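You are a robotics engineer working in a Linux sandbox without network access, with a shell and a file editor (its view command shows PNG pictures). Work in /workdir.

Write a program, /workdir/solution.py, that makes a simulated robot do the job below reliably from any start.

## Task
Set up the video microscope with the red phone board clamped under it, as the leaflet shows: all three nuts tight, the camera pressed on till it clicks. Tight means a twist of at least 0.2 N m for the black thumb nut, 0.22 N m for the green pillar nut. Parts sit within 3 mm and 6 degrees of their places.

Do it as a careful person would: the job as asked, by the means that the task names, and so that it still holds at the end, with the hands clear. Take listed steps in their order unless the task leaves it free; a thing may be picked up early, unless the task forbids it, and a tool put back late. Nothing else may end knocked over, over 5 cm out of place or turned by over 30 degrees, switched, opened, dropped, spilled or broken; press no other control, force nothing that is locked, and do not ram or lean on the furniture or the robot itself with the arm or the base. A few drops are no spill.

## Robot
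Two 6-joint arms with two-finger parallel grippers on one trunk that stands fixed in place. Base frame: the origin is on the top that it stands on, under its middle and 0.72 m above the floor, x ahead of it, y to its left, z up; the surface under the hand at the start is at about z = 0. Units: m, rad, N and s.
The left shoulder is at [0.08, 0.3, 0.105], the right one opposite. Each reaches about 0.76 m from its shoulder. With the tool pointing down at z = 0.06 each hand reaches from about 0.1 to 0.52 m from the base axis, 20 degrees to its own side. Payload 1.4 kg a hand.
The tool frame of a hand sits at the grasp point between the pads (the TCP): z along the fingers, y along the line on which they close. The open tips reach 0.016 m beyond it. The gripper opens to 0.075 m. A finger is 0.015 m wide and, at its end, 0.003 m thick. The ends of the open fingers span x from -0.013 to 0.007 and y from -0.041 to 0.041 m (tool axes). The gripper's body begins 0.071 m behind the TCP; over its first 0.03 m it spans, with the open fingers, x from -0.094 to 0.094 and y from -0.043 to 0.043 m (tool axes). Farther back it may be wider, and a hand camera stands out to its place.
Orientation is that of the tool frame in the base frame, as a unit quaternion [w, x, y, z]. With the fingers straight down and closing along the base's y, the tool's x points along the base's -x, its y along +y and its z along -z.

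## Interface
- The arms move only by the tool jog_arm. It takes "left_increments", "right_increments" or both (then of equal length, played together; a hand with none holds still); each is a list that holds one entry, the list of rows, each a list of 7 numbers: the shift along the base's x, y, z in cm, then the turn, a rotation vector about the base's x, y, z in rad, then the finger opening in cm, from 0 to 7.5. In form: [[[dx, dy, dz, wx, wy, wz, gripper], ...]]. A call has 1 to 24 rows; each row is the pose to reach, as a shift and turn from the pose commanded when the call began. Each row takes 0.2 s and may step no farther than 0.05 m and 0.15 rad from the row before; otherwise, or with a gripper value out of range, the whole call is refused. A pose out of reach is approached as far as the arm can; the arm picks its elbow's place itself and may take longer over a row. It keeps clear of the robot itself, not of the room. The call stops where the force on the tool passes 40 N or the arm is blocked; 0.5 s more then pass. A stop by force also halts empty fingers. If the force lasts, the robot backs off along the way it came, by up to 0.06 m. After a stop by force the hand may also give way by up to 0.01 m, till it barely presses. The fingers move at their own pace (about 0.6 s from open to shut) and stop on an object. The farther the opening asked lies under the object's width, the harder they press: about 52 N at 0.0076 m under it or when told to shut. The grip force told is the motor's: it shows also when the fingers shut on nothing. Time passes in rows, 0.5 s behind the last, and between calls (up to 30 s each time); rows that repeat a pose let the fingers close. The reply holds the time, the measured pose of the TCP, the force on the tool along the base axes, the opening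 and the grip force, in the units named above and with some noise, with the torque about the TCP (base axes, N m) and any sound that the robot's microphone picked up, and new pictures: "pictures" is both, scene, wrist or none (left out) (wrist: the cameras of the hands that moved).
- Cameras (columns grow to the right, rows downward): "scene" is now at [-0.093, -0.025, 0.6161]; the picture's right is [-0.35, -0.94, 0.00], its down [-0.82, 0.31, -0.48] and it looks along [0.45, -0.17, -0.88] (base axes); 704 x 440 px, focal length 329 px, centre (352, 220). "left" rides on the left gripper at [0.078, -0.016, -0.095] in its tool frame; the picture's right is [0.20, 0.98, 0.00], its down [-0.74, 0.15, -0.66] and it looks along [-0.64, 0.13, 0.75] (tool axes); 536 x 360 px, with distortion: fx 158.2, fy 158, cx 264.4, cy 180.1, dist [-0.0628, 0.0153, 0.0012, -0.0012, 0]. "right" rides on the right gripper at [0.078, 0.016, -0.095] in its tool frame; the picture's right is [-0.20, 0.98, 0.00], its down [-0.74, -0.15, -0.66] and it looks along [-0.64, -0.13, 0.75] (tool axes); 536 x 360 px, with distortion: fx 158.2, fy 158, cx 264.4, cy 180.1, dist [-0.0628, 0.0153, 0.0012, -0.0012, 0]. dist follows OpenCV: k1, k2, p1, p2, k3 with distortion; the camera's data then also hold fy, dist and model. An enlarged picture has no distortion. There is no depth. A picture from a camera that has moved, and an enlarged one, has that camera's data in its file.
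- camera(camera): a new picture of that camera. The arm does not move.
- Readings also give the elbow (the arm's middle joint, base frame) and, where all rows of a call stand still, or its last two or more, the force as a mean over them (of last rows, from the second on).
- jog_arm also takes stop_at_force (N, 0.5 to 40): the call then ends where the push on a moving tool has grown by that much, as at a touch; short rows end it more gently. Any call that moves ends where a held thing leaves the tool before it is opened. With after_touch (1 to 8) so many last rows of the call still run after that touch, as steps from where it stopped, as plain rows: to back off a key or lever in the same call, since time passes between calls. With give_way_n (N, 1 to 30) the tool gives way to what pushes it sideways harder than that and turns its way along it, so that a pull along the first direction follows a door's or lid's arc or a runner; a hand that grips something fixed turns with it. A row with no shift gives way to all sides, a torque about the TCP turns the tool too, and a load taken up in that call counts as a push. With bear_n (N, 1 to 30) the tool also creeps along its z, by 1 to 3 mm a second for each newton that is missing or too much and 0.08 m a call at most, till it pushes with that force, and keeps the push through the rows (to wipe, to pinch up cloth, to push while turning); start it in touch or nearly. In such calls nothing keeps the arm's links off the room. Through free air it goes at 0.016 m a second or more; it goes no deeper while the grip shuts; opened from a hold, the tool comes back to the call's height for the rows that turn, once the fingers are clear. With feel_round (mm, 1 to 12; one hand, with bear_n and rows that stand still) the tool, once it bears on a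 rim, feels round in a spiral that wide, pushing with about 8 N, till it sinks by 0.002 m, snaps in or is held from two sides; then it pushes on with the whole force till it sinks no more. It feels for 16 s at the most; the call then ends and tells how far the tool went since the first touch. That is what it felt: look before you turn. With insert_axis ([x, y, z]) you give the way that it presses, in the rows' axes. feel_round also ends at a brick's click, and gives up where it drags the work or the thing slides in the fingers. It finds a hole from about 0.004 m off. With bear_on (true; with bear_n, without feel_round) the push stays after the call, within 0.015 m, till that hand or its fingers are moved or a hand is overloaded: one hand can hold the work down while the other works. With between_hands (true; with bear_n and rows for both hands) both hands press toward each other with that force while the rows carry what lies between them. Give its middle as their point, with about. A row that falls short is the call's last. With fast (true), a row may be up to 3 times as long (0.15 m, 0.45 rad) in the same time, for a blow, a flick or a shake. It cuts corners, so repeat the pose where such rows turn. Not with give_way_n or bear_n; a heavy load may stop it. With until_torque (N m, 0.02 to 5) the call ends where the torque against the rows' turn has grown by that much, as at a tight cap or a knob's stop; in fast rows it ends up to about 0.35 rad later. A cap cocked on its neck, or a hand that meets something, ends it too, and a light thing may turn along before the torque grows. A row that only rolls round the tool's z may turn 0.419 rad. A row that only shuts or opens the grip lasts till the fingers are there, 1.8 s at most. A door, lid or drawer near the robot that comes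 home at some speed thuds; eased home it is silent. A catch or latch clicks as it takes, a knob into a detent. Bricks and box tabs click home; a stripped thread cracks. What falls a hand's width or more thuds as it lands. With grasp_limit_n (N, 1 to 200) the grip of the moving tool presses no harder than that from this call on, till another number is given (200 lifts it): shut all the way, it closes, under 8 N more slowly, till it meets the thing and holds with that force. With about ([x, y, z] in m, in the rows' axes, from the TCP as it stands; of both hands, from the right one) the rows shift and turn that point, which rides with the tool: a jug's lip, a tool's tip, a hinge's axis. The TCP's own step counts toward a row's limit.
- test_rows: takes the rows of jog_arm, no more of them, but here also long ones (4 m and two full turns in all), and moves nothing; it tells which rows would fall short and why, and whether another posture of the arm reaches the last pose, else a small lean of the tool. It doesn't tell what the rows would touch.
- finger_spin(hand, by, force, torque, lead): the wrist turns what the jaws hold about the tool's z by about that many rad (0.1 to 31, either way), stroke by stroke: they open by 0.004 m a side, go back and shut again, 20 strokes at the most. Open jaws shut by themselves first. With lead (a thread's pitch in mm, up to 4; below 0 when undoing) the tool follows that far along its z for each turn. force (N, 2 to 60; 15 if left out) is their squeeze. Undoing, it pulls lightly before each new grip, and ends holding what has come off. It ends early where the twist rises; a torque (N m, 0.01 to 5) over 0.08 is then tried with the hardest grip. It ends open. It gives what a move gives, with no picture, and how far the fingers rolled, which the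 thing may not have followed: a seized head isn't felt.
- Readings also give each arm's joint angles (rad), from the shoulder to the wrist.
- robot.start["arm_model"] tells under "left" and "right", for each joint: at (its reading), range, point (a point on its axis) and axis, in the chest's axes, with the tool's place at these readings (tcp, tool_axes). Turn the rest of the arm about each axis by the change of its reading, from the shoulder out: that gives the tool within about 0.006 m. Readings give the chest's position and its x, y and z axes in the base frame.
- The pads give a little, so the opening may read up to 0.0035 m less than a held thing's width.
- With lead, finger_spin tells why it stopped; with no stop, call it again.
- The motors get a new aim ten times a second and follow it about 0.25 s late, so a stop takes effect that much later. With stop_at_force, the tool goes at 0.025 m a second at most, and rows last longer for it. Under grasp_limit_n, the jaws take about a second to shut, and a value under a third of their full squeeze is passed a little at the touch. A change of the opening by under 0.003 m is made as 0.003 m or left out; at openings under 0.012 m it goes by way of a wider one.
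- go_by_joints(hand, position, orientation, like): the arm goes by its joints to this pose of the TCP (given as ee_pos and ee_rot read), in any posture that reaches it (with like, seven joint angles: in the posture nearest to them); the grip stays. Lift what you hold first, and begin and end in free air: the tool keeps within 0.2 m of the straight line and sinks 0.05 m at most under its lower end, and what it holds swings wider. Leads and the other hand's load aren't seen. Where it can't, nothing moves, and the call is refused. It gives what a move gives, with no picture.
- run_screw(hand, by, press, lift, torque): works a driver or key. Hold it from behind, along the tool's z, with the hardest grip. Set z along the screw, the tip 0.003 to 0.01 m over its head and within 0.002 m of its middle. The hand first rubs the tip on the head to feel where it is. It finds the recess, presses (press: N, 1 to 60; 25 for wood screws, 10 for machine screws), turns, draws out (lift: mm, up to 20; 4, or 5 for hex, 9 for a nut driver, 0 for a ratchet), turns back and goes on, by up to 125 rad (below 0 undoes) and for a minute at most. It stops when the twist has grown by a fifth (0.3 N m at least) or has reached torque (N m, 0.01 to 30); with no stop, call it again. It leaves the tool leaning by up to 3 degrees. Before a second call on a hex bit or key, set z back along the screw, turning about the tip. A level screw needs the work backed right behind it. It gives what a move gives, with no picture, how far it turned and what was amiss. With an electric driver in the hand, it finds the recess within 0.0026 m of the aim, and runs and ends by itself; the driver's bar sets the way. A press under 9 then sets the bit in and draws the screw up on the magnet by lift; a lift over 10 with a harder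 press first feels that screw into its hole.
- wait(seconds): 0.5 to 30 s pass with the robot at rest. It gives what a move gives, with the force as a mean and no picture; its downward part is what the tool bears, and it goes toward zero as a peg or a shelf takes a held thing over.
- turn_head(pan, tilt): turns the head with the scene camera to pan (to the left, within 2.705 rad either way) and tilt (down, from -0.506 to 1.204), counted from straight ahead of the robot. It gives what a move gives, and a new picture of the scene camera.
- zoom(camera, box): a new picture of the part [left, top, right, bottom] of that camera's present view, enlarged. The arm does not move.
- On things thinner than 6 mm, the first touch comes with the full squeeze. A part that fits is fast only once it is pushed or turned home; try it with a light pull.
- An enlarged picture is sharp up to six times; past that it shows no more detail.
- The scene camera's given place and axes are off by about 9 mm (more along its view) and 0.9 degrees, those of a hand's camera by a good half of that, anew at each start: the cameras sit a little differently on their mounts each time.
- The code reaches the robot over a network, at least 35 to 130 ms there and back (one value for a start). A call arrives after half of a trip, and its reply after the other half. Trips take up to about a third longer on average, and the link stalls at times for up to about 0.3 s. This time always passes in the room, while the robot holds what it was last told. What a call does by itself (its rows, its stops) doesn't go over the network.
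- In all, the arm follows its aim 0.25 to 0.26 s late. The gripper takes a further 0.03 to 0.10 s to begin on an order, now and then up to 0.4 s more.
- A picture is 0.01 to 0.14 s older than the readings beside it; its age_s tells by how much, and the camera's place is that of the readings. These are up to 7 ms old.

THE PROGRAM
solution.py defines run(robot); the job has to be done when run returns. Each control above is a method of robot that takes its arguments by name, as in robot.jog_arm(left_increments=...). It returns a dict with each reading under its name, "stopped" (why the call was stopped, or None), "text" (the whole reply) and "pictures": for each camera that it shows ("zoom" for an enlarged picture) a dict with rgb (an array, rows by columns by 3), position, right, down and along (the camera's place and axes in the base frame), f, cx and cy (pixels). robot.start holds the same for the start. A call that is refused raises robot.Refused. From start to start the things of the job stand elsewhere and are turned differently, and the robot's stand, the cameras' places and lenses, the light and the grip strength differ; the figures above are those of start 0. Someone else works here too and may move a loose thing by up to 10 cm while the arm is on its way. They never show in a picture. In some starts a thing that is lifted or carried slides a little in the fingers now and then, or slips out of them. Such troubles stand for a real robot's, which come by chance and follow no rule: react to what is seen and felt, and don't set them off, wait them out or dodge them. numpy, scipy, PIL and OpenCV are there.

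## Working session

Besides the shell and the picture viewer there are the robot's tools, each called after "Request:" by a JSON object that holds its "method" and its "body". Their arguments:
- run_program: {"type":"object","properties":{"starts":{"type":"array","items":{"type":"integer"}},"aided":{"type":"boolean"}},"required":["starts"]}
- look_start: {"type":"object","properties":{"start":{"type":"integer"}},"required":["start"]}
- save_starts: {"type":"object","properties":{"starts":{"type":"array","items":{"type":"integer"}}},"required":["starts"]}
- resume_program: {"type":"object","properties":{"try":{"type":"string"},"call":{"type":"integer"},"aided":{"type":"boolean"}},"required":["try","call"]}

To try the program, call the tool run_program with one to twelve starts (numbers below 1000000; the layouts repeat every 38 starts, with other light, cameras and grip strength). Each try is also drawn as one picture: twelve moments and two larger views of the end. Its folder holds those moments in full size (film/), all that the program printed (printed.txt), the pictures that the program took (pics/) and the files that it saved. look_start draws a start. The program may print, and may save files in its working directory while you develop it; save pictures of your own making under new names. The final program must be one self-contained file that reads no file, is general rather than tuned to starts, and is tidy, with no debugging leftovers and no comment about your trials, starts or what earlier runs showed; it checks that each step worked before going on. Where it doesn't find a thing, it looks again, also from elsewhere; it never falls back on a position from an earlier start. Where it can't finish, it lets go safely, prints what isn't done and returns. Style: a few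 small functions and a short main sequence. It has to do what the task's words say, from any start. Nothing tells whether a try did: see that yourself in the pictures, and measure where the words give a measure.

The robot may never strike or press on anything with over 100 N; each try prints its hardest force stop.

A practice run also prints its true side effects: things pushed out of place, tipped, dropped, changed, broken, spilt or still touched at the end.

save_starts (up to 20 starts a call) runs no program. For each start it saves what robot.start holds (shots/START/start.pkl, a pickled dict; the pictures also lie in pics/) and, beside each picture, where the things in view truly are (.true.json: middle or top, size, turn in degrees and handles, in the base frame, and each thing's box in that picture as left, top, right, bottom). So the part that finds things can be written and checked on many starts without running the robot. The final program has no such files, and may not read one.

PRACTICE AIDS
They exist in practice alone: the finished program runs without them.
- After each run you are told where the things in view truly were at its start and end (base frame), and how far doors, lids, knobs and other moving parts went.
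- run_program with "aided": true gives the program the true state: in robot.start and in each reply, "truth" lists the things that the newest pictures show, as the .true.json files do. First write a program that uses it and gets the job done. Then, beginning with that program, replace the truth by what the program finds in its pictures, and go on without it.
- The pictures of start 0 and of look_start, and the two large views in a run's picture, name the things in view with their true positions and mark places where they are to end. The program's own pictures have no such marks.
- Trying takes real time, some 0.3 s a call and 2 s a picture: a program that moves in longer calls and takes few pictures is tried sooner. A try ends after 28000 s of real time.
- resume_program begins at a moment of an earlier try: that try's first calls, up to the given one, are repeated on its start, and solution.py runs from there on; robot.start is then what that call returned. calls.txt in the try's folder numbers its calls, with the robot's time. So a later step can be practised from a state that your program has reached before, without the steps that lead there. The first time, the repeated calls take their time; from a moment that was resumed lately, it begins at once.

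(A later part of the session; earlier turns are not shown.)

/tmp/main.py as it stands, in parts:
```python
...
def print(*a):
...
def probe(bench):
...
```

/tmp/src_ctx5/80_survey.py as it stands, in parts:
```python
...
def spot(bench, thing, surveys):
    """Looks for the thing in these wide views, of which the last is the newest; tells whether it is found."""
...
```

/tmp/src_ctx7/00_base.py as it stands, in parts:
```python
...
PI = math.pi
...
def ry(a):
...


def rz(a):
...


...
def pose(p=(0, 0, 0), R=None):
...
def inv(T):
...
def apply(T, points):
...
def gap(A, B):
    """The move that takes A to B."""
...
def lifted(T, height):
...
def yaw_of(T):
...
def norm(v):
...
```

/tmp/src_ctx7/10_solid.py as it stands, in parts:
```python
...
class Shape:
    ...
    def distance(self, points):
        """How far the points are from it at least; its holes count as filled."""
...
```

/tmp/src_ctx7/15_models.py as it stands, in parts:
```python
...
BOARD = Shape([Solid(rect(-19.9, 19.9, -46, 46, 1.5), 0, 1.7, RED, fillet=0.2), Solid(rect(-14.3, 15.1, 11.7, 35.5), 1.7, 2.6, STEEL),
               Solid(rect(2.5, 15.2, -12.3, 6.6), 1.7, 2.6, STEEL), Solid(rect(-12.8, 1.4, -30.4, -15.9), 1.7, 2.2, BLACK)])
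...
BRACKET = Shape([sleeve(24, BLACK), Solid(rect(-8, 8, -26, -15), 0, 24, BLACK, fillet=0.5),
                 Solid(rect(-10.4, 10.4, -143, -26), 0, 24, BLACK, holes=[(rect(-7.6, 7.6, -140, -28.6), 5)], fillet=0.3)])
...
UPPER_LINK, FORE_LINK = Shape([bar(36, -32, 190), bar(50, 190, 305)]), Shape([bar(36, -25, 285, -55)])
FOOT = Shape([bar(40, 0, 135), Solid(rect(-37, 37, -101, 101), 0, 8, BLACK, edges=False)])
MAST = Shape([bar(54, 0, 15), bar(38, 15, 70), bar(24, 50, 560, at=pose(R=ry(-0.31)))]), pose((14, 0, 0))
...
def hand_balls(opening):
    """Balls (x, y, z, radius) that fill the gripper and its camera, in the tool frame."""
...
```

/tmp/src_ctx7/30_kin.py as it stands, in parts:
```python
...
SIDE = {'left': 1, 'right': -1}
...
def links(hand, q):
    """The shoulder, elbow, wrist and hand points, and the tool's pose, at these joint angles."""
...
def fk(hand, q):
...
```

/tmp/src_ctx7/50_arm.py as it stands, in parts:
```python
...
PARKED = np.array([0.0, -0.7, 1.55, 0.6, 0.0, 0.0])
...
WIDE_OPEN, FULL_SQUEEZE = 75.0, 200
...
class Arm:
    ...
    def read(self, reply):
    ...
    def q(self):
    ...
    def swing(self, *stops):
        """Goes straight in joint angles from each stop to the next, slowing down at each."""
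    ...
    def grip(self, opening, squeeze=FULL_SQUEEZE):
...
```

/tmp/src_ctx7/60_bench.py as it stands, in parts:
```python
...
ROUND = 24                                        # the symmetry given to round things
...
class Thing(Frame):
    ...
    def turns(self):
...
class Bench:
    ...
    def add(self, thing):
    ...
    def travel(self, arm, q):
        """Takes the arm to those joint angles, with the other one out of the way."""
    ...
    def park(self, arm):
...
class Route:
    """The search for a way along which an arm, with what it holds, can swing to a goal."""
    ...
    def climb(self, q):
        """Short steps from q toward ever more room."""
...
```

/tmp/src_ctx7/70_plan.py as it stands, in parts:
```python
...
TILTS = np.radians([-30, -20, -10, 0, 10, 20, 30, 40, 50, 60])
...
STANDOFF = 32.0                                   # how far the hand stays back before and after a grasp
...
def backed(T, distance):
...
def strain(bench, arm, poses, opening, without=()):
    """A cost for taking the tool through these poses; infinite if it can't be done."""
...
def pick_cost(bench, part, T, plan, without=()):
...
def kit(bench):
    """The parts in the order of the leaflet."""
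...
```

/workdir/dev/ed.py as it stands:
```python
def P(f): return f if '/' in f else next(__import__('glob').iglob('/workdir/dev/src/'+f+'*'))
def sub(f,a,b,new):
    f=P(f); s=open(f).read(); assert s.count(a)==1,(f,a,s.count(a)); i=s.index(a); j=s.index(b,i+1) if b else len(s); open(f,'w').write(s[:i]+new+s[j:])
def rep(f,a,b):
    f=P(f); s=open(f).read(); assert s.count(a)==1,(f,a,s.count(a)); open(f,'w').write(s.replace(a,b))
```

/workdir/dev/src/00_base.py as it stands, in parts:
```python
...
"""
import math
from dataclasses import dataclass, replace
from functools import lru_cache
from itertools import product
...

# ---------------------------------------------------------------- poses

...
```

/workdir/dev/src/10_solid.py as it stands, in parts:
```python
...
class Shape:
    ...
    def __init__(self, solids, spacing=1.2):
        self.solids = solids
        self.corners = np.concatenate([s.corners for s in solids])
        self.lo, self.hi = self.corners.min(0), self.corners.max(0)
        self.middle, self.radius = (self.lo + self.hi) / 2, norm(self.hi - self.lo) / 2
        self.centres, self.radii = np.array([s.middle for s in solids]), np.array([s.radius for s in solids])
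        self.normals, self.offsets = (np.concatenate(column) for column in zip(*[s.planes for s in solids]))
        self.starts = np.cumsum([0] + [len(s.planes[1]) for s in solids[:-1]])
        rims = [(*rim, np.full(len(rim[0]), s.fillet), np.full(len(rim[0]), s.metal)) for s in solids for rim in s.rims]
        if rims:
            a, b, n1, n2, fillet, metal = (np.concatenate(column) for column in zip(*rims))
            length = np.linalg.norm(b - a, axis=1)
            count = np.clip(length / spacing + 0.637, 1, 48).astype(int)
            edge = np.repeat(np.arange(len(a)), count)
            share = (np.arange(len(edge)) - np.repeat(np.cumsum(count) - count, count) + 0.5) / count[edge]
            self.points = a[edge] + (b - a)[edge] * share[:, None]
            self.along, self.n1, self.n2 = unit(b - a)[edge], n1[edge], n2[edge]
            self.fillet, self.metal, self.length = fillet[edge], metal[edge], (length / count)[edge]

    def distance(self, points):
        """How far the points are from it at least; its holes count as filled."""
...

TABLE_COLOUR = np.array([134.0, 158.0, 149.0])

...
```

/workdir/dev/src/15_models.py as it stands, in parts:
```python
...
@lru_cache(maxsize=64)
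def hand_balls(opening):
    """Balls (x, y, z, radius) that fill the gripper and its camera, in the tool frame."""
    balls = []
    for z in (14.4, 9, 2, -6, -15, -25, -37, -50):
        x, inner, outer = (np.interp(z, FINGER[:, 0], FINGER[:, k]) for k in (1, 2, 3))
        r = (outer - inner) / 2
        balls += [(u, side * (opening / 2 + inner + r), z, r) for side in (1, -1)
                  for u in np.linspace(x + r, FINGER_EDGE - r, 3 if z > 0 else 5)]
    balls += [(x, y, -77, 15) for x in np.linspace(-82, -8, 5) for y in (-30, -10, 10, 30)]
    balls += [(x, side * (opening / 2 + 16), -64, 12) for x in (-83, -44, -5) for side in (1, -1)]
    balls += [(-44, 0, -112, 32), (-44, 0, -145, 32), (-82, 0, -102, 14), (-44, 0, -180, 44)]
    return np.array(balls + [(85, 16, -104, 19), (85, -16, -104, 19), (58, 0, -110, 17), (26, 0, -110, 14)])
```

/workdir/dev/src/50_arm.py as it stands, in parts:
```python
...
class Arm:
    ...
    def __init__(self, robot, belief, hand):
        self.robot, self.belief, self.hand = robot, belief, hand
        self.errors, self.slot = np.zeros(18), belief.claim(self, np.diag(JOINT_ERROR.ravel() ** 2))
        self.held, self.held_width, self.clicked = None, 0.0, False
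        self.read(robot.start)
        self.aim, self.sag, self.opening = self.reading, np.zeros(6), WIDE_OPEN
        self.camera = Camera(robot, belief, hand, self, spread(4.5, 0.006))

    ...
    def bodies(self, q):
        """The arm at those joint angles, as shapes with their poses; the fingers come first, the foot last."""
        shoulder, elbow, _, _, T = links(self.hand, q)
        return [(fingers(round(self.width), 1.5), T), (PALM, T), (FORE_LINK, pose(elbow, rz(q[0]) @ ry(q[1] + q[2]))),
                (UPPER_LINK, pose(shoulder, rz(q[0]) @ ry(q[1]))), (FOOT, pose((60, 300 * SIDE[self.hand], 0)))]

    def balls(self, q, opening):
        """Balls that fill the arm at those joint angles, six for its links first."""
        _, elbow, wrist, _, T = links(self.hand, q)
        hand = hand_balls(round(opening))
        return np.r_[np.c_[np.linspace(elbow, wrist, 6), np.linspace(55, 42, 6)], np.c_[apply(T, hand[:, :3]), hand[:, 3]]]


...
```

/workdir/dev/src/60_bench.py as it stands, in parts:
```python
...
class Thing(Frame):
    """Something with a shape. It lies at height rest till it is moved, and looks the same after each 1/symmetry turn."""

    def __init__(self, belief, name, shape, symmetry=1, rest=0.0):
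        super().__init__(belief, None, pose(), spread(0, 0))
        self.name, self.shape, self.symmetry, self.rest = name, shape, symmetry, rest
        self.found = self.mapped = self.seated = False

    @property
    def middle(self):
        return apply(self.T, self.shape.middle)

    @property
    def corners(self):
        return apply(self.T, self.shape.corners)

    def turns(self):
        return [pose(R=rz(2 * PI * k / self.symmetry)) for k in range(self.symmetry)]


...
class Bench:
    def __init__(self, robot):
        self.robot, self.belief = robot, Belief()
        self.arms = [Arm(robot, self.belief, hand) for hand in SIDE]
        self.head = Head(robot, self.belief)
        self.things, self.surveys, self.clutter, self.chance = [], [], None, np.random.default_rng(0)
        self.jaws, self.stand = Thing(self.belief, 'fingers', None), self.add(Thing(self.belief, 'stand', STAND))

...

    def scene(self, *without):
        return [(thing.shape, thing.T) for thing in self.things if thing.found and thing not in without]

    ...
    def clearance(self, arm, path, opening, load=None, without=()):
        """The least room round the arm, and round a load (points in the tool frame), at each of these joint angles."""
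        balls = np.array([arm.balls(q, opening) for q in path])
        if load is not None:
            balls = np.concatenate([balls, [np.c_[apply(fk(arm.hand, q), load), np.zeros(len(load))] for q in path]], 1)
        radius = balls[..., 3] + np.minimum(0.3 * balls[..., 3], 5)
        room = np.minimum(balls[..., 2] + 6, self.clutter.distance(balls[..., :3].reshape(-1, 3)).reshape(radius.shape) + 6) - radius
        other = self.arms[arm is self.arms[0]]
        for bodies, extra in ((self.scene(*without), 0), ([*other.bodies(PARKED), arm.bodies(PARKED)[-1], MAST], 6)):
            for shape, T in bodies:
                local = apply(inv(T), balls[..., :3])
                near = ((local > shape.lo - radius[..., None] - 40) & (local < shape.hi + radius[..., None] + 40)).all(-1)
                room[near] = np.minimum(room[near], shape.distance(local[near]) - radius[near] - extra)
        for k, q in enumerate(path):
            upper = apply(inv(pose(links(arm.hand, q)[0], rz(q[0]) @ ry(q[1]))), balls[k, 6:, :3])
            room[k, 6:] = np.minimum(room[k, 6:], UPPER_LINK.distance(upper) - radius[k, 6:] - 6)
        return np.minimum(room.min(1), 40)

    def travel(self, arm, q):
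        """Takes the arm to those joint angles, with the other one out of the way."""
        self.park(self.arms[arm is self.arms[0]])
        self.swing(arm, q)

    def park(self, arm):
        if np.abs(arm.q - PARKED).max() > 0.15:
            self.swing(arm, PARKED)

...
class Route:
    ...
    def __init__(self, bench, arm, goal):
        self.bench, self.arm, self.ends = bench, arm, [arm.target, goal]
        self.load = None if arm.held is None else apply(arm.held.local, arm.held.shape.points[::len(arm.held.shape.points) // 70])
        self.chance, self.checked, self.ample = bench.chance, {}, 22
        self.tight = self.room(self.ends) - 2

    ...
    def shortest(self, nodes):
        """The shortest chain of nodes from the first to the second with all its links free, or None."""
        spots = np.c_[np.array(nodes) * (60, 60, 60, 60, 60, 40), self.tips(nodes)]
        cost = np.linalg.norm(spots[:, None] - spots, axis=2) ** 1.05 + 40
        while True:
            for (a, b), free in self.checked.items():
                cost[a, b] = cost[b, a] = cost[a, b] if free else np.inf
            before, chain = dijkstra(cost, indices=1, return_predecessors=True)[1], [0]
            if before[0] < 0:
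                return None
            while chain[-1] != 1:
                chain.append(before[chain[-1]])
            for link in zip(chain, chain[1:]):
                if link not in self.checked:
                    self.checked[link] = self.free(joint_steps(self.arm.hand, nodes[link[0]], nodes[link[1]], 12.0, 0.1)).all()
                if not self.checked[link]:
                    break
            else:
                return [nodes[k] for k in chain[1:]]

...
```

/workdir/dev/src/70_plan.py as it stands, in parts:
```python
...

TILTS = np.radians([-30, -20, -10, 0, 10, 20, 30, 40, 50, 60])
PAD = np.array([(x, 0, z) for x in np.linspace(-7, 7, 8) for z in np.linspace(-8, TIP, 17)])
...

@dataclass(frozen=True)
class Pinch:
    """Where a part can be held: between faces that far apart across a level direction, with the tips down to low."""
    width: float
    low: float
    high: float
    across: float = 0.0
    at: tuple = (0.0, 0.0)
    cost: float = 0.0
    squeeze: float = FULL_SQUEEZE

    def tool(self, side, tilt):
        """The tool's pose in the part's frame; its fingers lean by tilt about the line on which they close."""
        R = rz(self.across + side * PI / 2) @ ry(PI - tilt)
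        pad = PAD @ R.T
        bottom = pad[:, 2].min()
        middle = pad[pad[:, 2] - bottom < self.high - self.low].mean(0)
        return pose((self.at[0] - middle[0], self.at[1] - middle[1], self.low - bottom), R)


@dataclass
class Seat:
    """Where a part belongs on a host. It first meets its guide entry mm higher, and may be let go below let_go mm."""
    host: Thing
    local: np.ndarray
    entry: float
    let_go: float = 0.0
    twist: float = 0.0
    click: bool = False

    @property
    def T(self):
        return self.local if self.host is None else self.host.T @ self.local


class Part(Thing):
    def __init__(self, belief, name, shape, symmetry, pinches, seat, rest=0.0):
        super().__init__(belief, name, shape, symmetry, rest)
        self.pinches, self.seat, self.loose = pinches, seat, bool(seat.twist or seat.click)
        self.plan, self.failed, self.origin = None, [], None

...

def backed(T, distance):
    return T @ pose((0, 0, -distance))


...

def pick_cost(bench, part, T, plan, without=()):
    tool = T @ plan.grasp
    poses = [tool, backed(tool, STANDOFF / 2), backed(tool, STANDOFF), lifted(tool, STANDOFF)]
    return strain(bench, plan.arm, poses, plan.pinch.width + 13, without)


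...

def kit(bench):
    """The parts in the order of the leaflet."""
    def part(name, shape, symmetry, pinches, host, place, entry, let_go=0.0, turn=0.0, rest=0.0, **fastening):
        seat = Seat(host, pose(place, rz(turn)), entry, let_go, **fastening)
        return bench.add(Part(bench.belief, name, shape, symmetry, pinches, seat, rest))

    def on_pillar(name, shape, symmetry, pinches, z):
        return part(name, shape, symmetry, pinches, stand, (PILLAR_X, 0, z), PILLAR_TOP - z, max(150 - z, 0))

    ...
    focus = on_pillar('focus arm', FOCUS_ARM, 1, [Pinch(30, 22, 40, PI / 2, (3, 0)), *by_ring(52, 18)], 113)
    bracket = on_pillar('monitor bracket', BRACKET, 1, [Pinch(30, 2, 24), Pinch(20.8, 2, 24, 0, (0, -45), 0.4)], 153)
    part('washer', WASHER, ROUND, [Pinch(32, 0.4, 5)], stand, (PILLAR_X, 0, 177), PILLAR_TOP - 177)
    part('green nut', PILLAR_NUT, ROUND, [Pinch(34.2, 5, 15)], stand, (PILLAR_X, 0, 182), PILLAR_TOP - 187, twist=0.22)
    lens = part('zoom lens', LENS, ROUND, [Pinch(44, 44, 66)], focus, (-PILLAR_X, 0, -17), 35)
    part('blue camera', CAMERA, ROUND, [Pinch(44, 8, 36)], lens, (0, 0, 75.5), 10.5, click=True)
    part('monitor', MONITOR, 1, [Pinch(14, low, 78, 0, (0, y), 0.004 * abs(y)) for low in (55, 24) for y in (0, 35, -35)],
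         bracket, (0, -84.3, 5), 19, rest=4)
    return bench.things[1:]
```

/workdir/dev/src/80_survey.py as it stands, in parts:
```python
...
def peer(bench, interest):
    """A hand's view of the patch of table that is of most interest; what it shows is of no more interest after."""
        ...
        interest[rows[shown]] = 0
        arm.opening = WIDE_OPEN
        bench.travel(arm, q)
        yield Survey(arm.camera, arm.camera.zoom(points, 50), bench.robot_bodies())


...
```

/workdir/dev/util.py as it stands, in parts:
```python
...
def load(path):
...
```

```bash
cd /workdir; export OMP_NUM_THREADS=1; cat > /tmp/g.py <<'EOF'
exec(open('/workdir/dev/ck.py').read())
from scipy.optimize import minimize
P=[p for f in glob.glob('/workdir/runs/037_start*/probe.pkl') for p in pickle.load(open(f,'rb'))]
S=[]
def hb(op,hand):
    h=hand_balls(round(op))[:-4]; y=-16*SIDE[hand]
    return np.r_[h,[(79,y,-97,13),(92,y,-117,13),(52,y*.7,-108,10),(24,y*.3,-104,10)]]
for hand,qs,text,op,oq in P:
    m=re.search(r'\(row (\d+): the arm would meet[^;]*; short by ([\d.]+)',text)
    if m and int(m[1])>10: k=int(m[1])-1; s=float(m[2])*1000/4.5; q=qs[k]+(qs[k-1]-qs[k])*s; hit=1
    elif 'every row' in text: q=qs[-1]; hit=0
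    else: continue
    h=hb(op,hand); T=fk(hand,q); p=apply(T,h[:,:3]); sh=links(hand,q)[0]
    up=(UPPER_LINK.distance(apply(inv(pose(sh,rz(q[0])@ry(q[1]))),p))-h[:,3]).min(); ma=(MAST[0].distance(apply(inv(MAST[1]),p))-h[:,3]).min()
    for own in (1,0):
        s=SIDE[hand]*(1 if own else -1); loc=(p-(60,300*s,0))*(1,s,1); d=FOOT.distance(loc)-h[:,3]
        if d.min()<45 and up>22 and ma>12: S.append((own,hit,loc,h,hand,q))
print(len(S),sum(s[1] for s in S))
def dist(x,loc,h):
    r,L,z0,rc,H,cam=x; R=h[:,3]+cam*(h[:,0]>70)
    a=np.sqrt(loc[:,0]**2+np.maximum(np.abs(loc[:,1])-L,0)**2+(loc[:,2]-z0)**2)-r
    b=np.sqrt(loc[:,0]**2+loc[:,1]**2+np.maximum(loc[:,2]-H,0)**2)-rc
    return (np.minimum(a,b)-R).min()
for own in (1,0):
    D=[s for s in S if s[0]==own]
    f=lambda x: sum(abs(dist(x,s[2],s[3])) if s[1] else max(0,-dist(x,s[2],s[3])) for s in D)
    x=min((minimize(f,x0,method='Nelder-Mead',options=dict(maxfev=900)) for x0 in ([40,80,4,45,100,5],[30,95,10,40,60,10])),key=lambda r:r.fun).x
    print(own,len(D),x.round(),np.percentile([dist(x,s[2],s[3]) for s in D if s[1]],[0,5,25,50,75,95,100]).round(),np.percentile([dist(x,s[2],s[3]) for s in D if not s[1]] or [0],[0,10,50]).round())
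    rows=[]
    for s in D:
        if s[1]:
            i=(FOOT.distance(s[2])-s[3][:,3]).argmin(); rows.append((*s[2][i].round().astype(int),'f' if s[3][i,2]>-55 else 'c' if s[3][i,0]>20 else 'p',round(dist(x,s[2],s[3]))))
    print(' '.join('%d,%d,%d%s%+d'%r for r in sorted(rows,key=lambda r:abs(r[1]))[::max(1,len(rows)//36)]))
EOF
python3 /tmp/g.py
```

```text
132 94
1 91 [  46.   68.   42.  -88. -181.   -2.] [-4. -2. -1.  0.  1.  2.  3.] [-4.  1. 26.]
54,72,24f+0 49,89,19f+0 38,-100,10f+2 -40,102,11f+0 -14,103,5f+0 18,105,6f-1 -41,106,3f+2 -13,107,9f+0 -39,108,14f+2 -33,109,20f-1 -40,109,14f+1 -15,110,19f-2 -30,111,4f+1 16,111,4f+0 29,112,17f+1 -42,112,17f-1 24,112,35f-1 -26,114,27f+1 -51,114,20f+1 -23,114,29f+1 46,114,19f-1 -47,114,18f-3 9,115,14f+1 -26,115,31f-1 29,116,24f-1 -19,116,20f+1 -21,116,31f+0 -17,117,25f-1 13,118,22f+2 50,118,34f+0 34,118,25f-1 19,118,31f+0 5,118,20f+1 67,120,33f-4 -27,120,24f+1 -17,120,23f-1 1,120,24f+0 -39,120,27f+0 -8,121,22f+1 -4,121,31f-1 -26,121,22f+3 -11,122,27f+1 -30,122,27f-1 6,122,29f+1 -2,122,25f+0 -41,123,31f-2 10,124,30f-1 -7,125,30f+1 17,125,26f+2 8,125,30f+1 17,125,32f+0 7,125,31f+0 -2,126,27f-1 10,126,26f+0 -9,126,27f+2 4,127,31f+3 -18,128,29f+0 0,130,33f+1 -15,130,35f-1 -7,136,38f+2
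0 41 [40. 95. 18. 67. 97. -5.] [-7. -6. -3.  0.  2.  5. 12.] [-15.  -8.  -1.]
77,-11,129p+4 70,-18,139p+2 73,-27,119p+2 58,-30,135c+0 70,-36,96p+0 70,-38,126p+6 69,-38,124p+4 67,-39,125p+0 70,-41,72p+2 66,-44,98p+0 57,-45,119c+0 65,-48,108p+3 52,-50,94p-6 60,-51,101p+0 73,-51,95p+2 52,-54,98p-3 57,-54,103p+0 51,-54,124p+0 32,-57,134p-4 51,-57,124p+2 49,-57,108p-3 48,-59,91p-3 49,-60,140p+3 -3,-60,139c-2 50,-60,121p+1 44,-64,108p+0 43,-64,116p-2 43,-64,106p-4 43,-66,116p-1 49,-67,119p-7 15,-71,105p-5 37,-94,10f-5 57,-104,29f+12 30,-113,18f-7
```

```bash
cd /workdir; export OMP_NUM_THREADS=1
python3 - <<'EOF'
exec(open('/workdir/dev/ed.py').read())
rep('00','import math\n','import math\nfrom contextlib import contextmanager\n')
rep('10','''TABLE_COLOUR =''','''class Zone:
    """All within a radius of the stretch from a to b, which lies along an axis."""

    def __init__(self, a, b, radius):
        self.ends, self.radius, self.lo, self.hi = (a, b), radius, np.subtract(a, radius), np.add(b, radius)

    def distance(self, points):
        return np.linalg.norm(points - np.clip(points, *self.ends), axis=1) - self.radius


TABLE_COLOUR =''')
rep('15','''MAST = ''','''FOOT_ZONE, COLUMN_ZONE = Zone((0, -68, 42), (0, 68, 42), 42), Zone((0, 0, 60), (0, 0, 100), 58)    # the robot keeps out of these
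MAST = ''')
rep('15','def hand_balls(opening):','def hand_balls(opening, camera_y):')
rep('15','''    return np.array(balls + [(85, 16, -104, 19), (85, -16, -104, 19), (58, 0, -110, 17), (26, 0, -110, 14)])''',
'''    return np.array(balls + [(79, camera_y, -97, 13), (92, camera_y, -117, 13), (58, camera_y / 2, -110, 14), (26, 0, -110, 14)])''')
rep('50','hand = hand_balls(round(opening))','hand = hand_balls(round(opening), -16 * SIDE[self.hand])')
rep('50','''        self.held, self.held_width, self.clicked = None, 0.0, False
''','''        self.held, self.held_width, self.clicked, self.foot = None, 0.0, False, pose((60, 300 * SIDE[hand], 0))
''')
rep('50','(FOOT, pose((60, 300 * SIDE[self.hand], 0)))]','(FOOT, self.foot)]')
sub('60','        for bodies, extra in ((self.scene(*without), 0)','            for shape, T in bodies:','''        own, others = [(FOOT_ZONE, arm.foot), (FOOT, arm.foot), MAST], [(FOOT_ZONE, other.foot), (COLUMN_ZONE, other.foot), *other.bodies(PARKED)]
        for bodies, extra in ((self.scene(*without), 0), (own, 4), (others, 7)):
''')
sub('60','    def travel(self, arm, q):','    def park(self, arm):','''    def travel(self, arm, q, opening=None):
        """Takes the arm to those joint angles, with the other one out of the way. The fingers only move in free air."""
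        self.park(self.arms[arm is self.arms[0]])
        if opening not in (None, arm.opening):
            self.swing(arm, Route(self, arm, arm.target).climb(arm.target)[-1])
            arm.grip(opening)
        self.swing(arm, q)

''')
rep('60','''        self.things, self.surveys,''','''        self.plan = None
        self.things, self.surveys,''')
rep('60','''    def scene(self, *without):''','''    @property
    def parts(self):
        return [thing for thing in self.things if isinstance(thing, Part)]

    def scene(self, *without):''')
rep('60','''            if before[0] < 0:''','''            if before[0] < 0 or len(self.checked) > 900:''')
rep('80','''        arm.opening = WIDE_OPEN
        bench.travel(arm, q)''','''        bench.travel(arm, q, WIDE_OPEN)''')
rep('70','TILTS = np.radians([-30, -20, -10, 0, 10, 20, 30, 40, 50, 60])','TILTS = np.radians([-60, -50, -40, -30, -20, -10, 0, 10, 20, 30, 40, 45, 50, 55, 60, 70])')
rep('70','''        self.plan, self.failed, self.origin = None, [], None''','''        self.failed, self.origin, self.in_reach = [], None, False''')
sub('70','@dataclass\nclass Plan:','def backed(','''@dataclass
class Plan:
    """One move of a part, from where it lies to its seat or to a stopover."""
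    part: Part
    arm: Arm
    pinch: Pinch
    grasp: np.ndarray                             # the tool's pose in the part's frame
    cost: float
    skew: float = 0.0                             # by how much the closing fingers have to turn the part
    pick_turn: np.ndarray = None                  # which of the part's like sides faces the hand, where it lies
    seat_turn: np.ndarray = None                  # and on its seat
    drop: float = 0.0                             # how far above the seat the hand has to let go
    sweep: float = 0.0                            # how far it can turn a nut clockwise from there
    stopover: np.ndarray = None                   # where on the table the part is to go instead

    @property
    def approach(self):
        """The tool's pose in the part's frame before the fingers close."""
        pivot = pose((*self.pinch.at, 0))
        return pivot @ pose(R=rz(self.skew)) @ inv(pivot) @ self.grasp

    @property
    def opening(self):
        return min(self.pinch.width + 13 + 50 * abs(self.skew), WIDE_OPEN)

    @property
    def goal(self):
        return self.part.seat.T @ self.seat_turn

    def like(self, other):
        return self.arm is other.arm and self.pinch is other.pinch and norm(gap(self.grasp, other.grasp)[3:]) < 0.2


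''')
sub('70','def pick_cost(','def kit(bench):','''def pick_cost(bench, plan, T, without=()):
    """A cost for taking the part from that pose, or for setting it down there."""
    tool = T @ plan.approach
    return strain(bench, plan.arm, [tool, backed(tool, STANDOFF / 2), backed(tool, STANDOFF), lifted(tool, STANDOFF)], plan.opening, without)


def seat_cost(bench, plan, T):
    """A cost for setting the part down at T from above, and the height at which it has to be let go."""
    seat, tool, opening = plan.part.seat, lifted(T @ plan.grasp, max(-plan.pinch.low, 0)), plan.pinch.width + 8
    entering = strain(bench, plan.arm, [lifted(tool, seat.entry + rise) for rise in (0, 14)], opening, [plan.part])
    for drop in np.arange(0, seat.let_go + 0.1, 12) if entering < np.inf else ():
        low = lifted(tool, drop)
        cost = strain(bench, plan.arm, [low, backed(low, STANDOFF), lifted(tool, (drop + seat.entry) / 2)], opening, [plan.part])
        if cost < np.inf:
            return max(entering, cost) + 0.012 * drop, drop
    return np.inf, 0.0


def cheapest(plans):
    return sorted((plan for plan in plans if plan.cost < np.inf), key=lambda plan: plan.cost)


def grasps(bench, part):
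    """Ways to hold the part; upright ones are liked better, and those that went wrong before less."""
    plans = [Plan(part, arm, pinch, pinch.tool(side, tilt), pinch.cost + (0.5 * tilt if tilt > 0 else -2 * tilt))
             for arm, pinch, side, tilt in product(bench.arms, part.pinches, (1, -1)[:1 + part.symmetry % 2], TILTS)]
    return cheapest(replace(plan, cost=plan.cost + 0.6 * sum(map(plan.like, part.failed))) for plan in plans)


def seatings(bench, part):
    """All ways to hold the part that let a hand set it on its seat."""
    plans = grasps(bench, part)
    for plan in plans:
        costs, drops = np.array([seat_cost(bench, plan, part.seat.T @ turn) for turn in part.turns()]).T
        best, cost = costs.argmin(), costs.min()
        if part.seat.twist:
            cost, best, steps = min((costs[np.arange(k - n, k + 1)].mean() + 4 / n, k, n) for k in range(ROUND) for n in range(2, 9))
            plan.sweep = steps * 2 * PI / ROUND
        plan.seat_turn, plan.drop = part.turns()[best], drops[best]
        plan.cost += cost
    return cheapest(plans)


def picks(bench, plans, count=1, without=()):
    """The best few of these plans for their part as it lies."""
    best = []
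    for plan in plans:
        if len(best) == count and plan.cost > best[-1].cost:
            break
        part, ways = plan.part, []
        for skew in (0, 0.25, -0.25, 0.45, -0.45)[:1 if part.symmetry == ROUND else 3 if part.rest else 5]:
            if not ways:
                skewed = [replace(plan, skew=skew, pick_turn=turn, cost=plan.cost + 6 * abs(skew)) for turn in part.turns()]
                ways = cheapest(replace(way, cost=way.cost + pick_cost(bench, way, part.T @ way.pick_turn, without)) for way in skewed)
        best = cheapest(best + ways[:1])[:count]
    return best


@contextmanager
def foreseen(bench, part):
    """The bench as it will be when the part's turn has come."""
    earlier = {other: (other.parent, other.local, other.found) for other in bench.parts[:bench.parts.index(part)] if not other.seated}
    for other in earlier:
        other.parent, other.local, other.found = other.seat.host, other.seat.local, True
    yield
    for other, state in earlier.items():
        other.parent, other.local, other.found = state


def free_spots(bench, part):
    """Poses for the part on open table, the handiest first."""
    grid = np.stack(np.meshgrid(np.arange(0, 640, 10), np.arange(-600, 600, 10), 10.0, indexing='ij'), -1).reshape(-1, 3)
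    fixed = bench.scene(part) + [(FOOT_ZONE, arm.foot) for arm in bench.arms] + [MAST]
    room = np.min([bench.clutter.distance(grid)] + [shape.distance(apply(inv(T), grid)) for shape, T in fixed], 0).reshape(64, 120)
    places, spots = grid[(np.abs(grid[:, 0] - 320) < 200) & (np.abs(grid[:, 1]) < 480)] * (1, 1, 0), []
    for turn in np.arange(0, 2 * PI / part.symmetry - 0.01, PI / 6):
        T = pose(R=rz(turn)) @ pose(-part.shape.middle * (1, 1, 0))
        cells = np.round((places[:, None] + apply(T, part.shape.sketch) - grid[0]) / 10).astype(int)
        least = room[cells[..., 0], cells[..., 1]].min(1)
        merit = np.where(least > 17, np.minimum(least, 50) - 0.06 * np.linalg.norm(places - (280, 0, 0), axis=1), -np.inf)
        for _ in range(16):
            best = merit.argmax()
            spots.append((merit[best], pose(places[best]) @ T))
            merit[np.linalg.norm(places - places[best], axis=1) < 70] = -np.inf
    return [T for merit, T in sorted(spots, key=lambda spot: -spot[0]) if merit > -np.inf]


def setting_down(bench, plans, T):
    """The best of these plans for setting their part down at T."""
    part = plans[0].part
    ways = [replace(plan, skew=0, seat_turn=turn) for plan in plans for turn in part.turns()[::max(part.symmetry // 8, 1)]]
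    cost, k = min((way.cost + pick_cost(bench, way, T @ way.seat_turn, [part]), k) for k, way in enumerate(ways))
    return replace(ways[k], cost=cost, skew=plans[k * len(plans) // len(ways)].skew, stopover=T)


def stopover(bench, part, most=np.inf):
    """A plan to move the part to a place from which it can be seated for less than most, or else to any handy place."""
    holds = grasps(bench, part)
    firsts = cheapest(way for arm in bench.arms for way in picks(bench, [plan for plan in holds if plan.arm is arm], 6))
    spots, best = free_spots(bench, part) if firsts else [], None
    with foreseen(bench, part):
        plans = seatings(bench, part)
        plans = [plan for arm in bench.arms for plan in [p for p in plans if p.arm is arm][:4]]
        onward = [min(setting_down(bench, plans, T).cost if plans else 9, 9) + k / len(spots) / 2 for k, T in enumerate(spots)]
    for k in np.argsort(onward):
        if onward[k] < most and norm(gap(part.T, spots[k]) * (1, 1, 1, 0, 0, 100 / part.symmetry)) > 40:
            first = setting_down(bench, firsts, spots[k])
            if onward[k] + first.cost / 3 < most:
                most, best = onward[k] + first.cost / 3, first
    return best


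def hindrances(bench, part):
    """The fewest loose parts that have to go before a hand can get at this one."""
    others = [other for other in bench.parts if other.found and not other.seated and other is not part and other.shape is not BOARD]
    others = sorted((other for other in others if norm(other.middle - part.middle) < 300), key=lambda other: -other.shape.radius)
    for other in list(others):
        if picks(bench, grasps(bench, part), without=[o for o in others if o is not other]):
            others.remove(other)
    return others if picks(bench, grasps(bench, part), without=others) else []


def way_out(bench, part, depth=2):
    """A plan to move the part aside or, if it is hemmed in, one that is in its way."""
    plan = None if part.shape is BOARD else stopover(bench, part)
    for other in hindrances(bench, part) if depth and not plan else ():
        plan = plan or way_out(bench, other, depth - 1)
    return plan


def shut_in(bench, part):
    """Whether the part will be much harder to get at when its turn has come than it is now."""
    now = picks(bench, grasps(bench, part))
    with foreseen(bench, part):
        then = picks(bench, grasps(bench, part))
    return bool(now) and (not then or then[0].cost > now[0].cost + 0.6)


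def choose(bench, part):
    """The next move toward getting the part onto its seat."""
    for later in bench.parts[bench.parts.index(part) + 1:] if part.shape is BRACKET else ():
        if later.found and not later.in_reach:
            later.in_reach = True
            if shut_in(bench, later) and (plan := stopover(bench, later)):
                return plan
    plans = seatings(bench, part)
    if not plans:
        raise Hopeless(f'no hand can reach the place of the {part.name}')
    if part.loose and part.engaged:
        return replace(plans[0], pick_turn=pose(R=rz(yaw_of(plans[0].goal) - yaw_of(part.T))))
    for direct in picks(bench, plans):
        awkward = direct.cost > plans[0].cost + 1.6 and part.shape is not BOARD
        return awkward and stopover(bench, part, direct.cost - 1.0) or direct
    if plan := way_out(bench, part):
        return plan
    raise Hopeless(f'no hand can take the {part.name} as it lies')


''')
rep('00','''# ---------------------------------------------------------------- poses''','''class Hopeless(Exception):
    """The job cannot go on."""


# ---------------------------------------------------------------- poses''')
rep('10','''            self.fillet, self.metal, self.length = fillet[edge], metal[edge], (length / count)[edge]
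''','''            self.fillet, self.metal, self.length = fillet[edge], metal[edge], (length / count)[edge]
            self.sketch = self.points[::len(self.points) // 70 + 1]
''')
rep('60','arm.held.shape.points[::len(arm.held.shape.points) // 70]','arm.held.shape.sketch')
rep('70','    return bench.things[1:]\n','')
EOF
cat dev/sum.py | head -50; grep -h "RESULT red" runs/036*/dbg.txt | cut -c1-150;  grep -h "slipped\|thud" runs/03[678]*/dbg.txt | cut -c1-150
```

```text
"""sum.py [RUNNUMBER] [starts...] : compact summary of a batch"""
import sys,glob,re,os
n=sys.argv[1] if len(sys.argv)>1 else sorted(glob.glob('/workdir/runs/*_start*'))[-1].split('/')[-1][:3]
for d in sorted(glob.glob(f'/workdir/runs/{int(n):03d}_start*'),key=lambda d:int(d.split('start')[-1])):
    if sys.argv[2:] and d.split('start')[-1] not in sys.argv[2:]: continue
    if not os.path.exists(d+'/dbg.txt'): print(d,'no log'); continue
    out=[]; taps=0; t0=0
    short=lambda s:next((k for k in ('cradle','board','clamp','thumb','green','washer','long','orange','lamp','focus','bracket','lens','camera','monitor') if k in s),s)[:5]
    for l in open(d+'/dbg.txt'):
        m=re.match(r'\[(\d+) (\d+)s\] +(.*)',l)
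        if not m:
            if out and out[-1].startswith('FAILED'): out[-1]='FAILED '+l.strip()[:150] if l.strip() else out[-1]
            continue
        c,t,s=int(m[1]),int(m[2]),m[3]
        if s.startswith('====='):
            g=re.match(r'===== (.*) (left|right) pinch (\d+) tilt (-?\d+) drop (\d+) sweep (\d+) cost ([\d.]+) (\S*)',s)
            out.append(f"\n  {short(g[1])}@{c} {g[2][0]}{g[3]}t{g[4]}"+(f'd{g[5]}' if g[5]!='0' else '')+(' '+g[8][:4] if g[8] not in('','from') else '')); taps=0; t0=t
        elif s.startswith('SINK'): taps+=1
        elif s.startswith('RESULT'):
            g=re.match(r'RESULT .* (True|False) \((\S+) (\S+) (\S+) \| (\S+) (\S+) (\S+)\)(.*)',s); ok=g[1]=='True'
            big=max(abs(float(g[k])) for k in (2,3,4))>1.2
            out.append(('ok' if ok else 'BAD')+(f' taps{taps}' if taps>1 else '')+(f' ({g[2]} {g[3]} {g[4]})' if big or not ok else '')+(g[8] if not ok else ''))
        elif s.startswith('TROUBLE'): out.append(f'!{c} '+s[8:].replace('; trying again','').replace("'",'')[:130])
        elif s.startswith('FAR'): out.append('far'+s.split()[1]+s.split()[2]+s[s.index('('):s.index('|')]+')')
        elif s.startswith('MOVED') and t0 and ('board' not in s or 'phone' in s): out.append('moved:'+short(s))
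        elif s.startswith('TEXT') and 'heard' in s and 'snap' not in s: out.append(f'heard{c}:'+re.search(r'heard:? *([^\']*)',s)[1][:20])
        elif s.startswith(('MISSING','STAND','SEARCH','FOUND','DONE','SKIP')) and s!='MISSING []': out.append(s[:70]+(f' {t}s' if s[0]=='D' else ''))
        elif s.startswith('FAILED'): out.append('FAILED')
    strip=lambda o:re.sub(r'^!\d+','',o)
    out=[o for k,o in enumerate(out) if o.startswith(('\n','ok','BAD')) or strip(o) not in map(strip,out[max(k-(12 if o.startswith('moved') else 2),0):k])]
    text=' '.join(out)
    text=re.sub(r'\n  (\w+)@\d+ (\S+) ok(?= *(\n|$))',r' |\1 \2',text)
    print(d.split('/')[-1],text)
[121 195s] RESULT red phone board True (0.1 0.0 0.1 | 0.2 -0.6 0.0) TRUE [21. 24.]
[174 236s] RESULT red phone board True (-0.6 -1.4 0.8 | -1.0 -0.5 -0.2) TRUE [21. 26.]
[119 194s] RESULT red phone board True (0.1 0.0 0.3 | 0.6 -0.2 0.2) TRUE [21. 24.]
[125 223s] RESULT red phone board True (0.7 -1.2 1.1 | -1.0 -0.6 0.8) TRUE [21. 27.]
[861 1329s] TROUBLE the focus arm slipped out of the fingers; trying again in ['deliver', 'carry', 'travel', 'swing', 'swing', 'send']
[1170 1882s] TROUBLE the green nut slipped out of the fingers; trying again in ['deliver', 'screw_down', 'send', 'send']
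[501 758s] TROUBLE the right thumb nut slipped out of the fingers; trying again in ['deliver', 'screw_down', 'send', 'send']
[1493 2305s] TROUBLE the green nut slipped out of the fingers; trying again in ['deliver', 'screw_down', 'send', 'send']
[583 905s] TEXT jog_arm ['heard: thud']
[464 729s] TEXT jog_arm ['heard: thud']
[945 1582s] TEXT jog_arm ['heard: thud, thud']
[911 1382s] TEXT jog_arm ['heard: thud']
[612 1209s] TROUBLE the left thumb nut slipped out of the fingers; trying again in ['deliver', 'lower', 'settle', 'settle', 'send']
```

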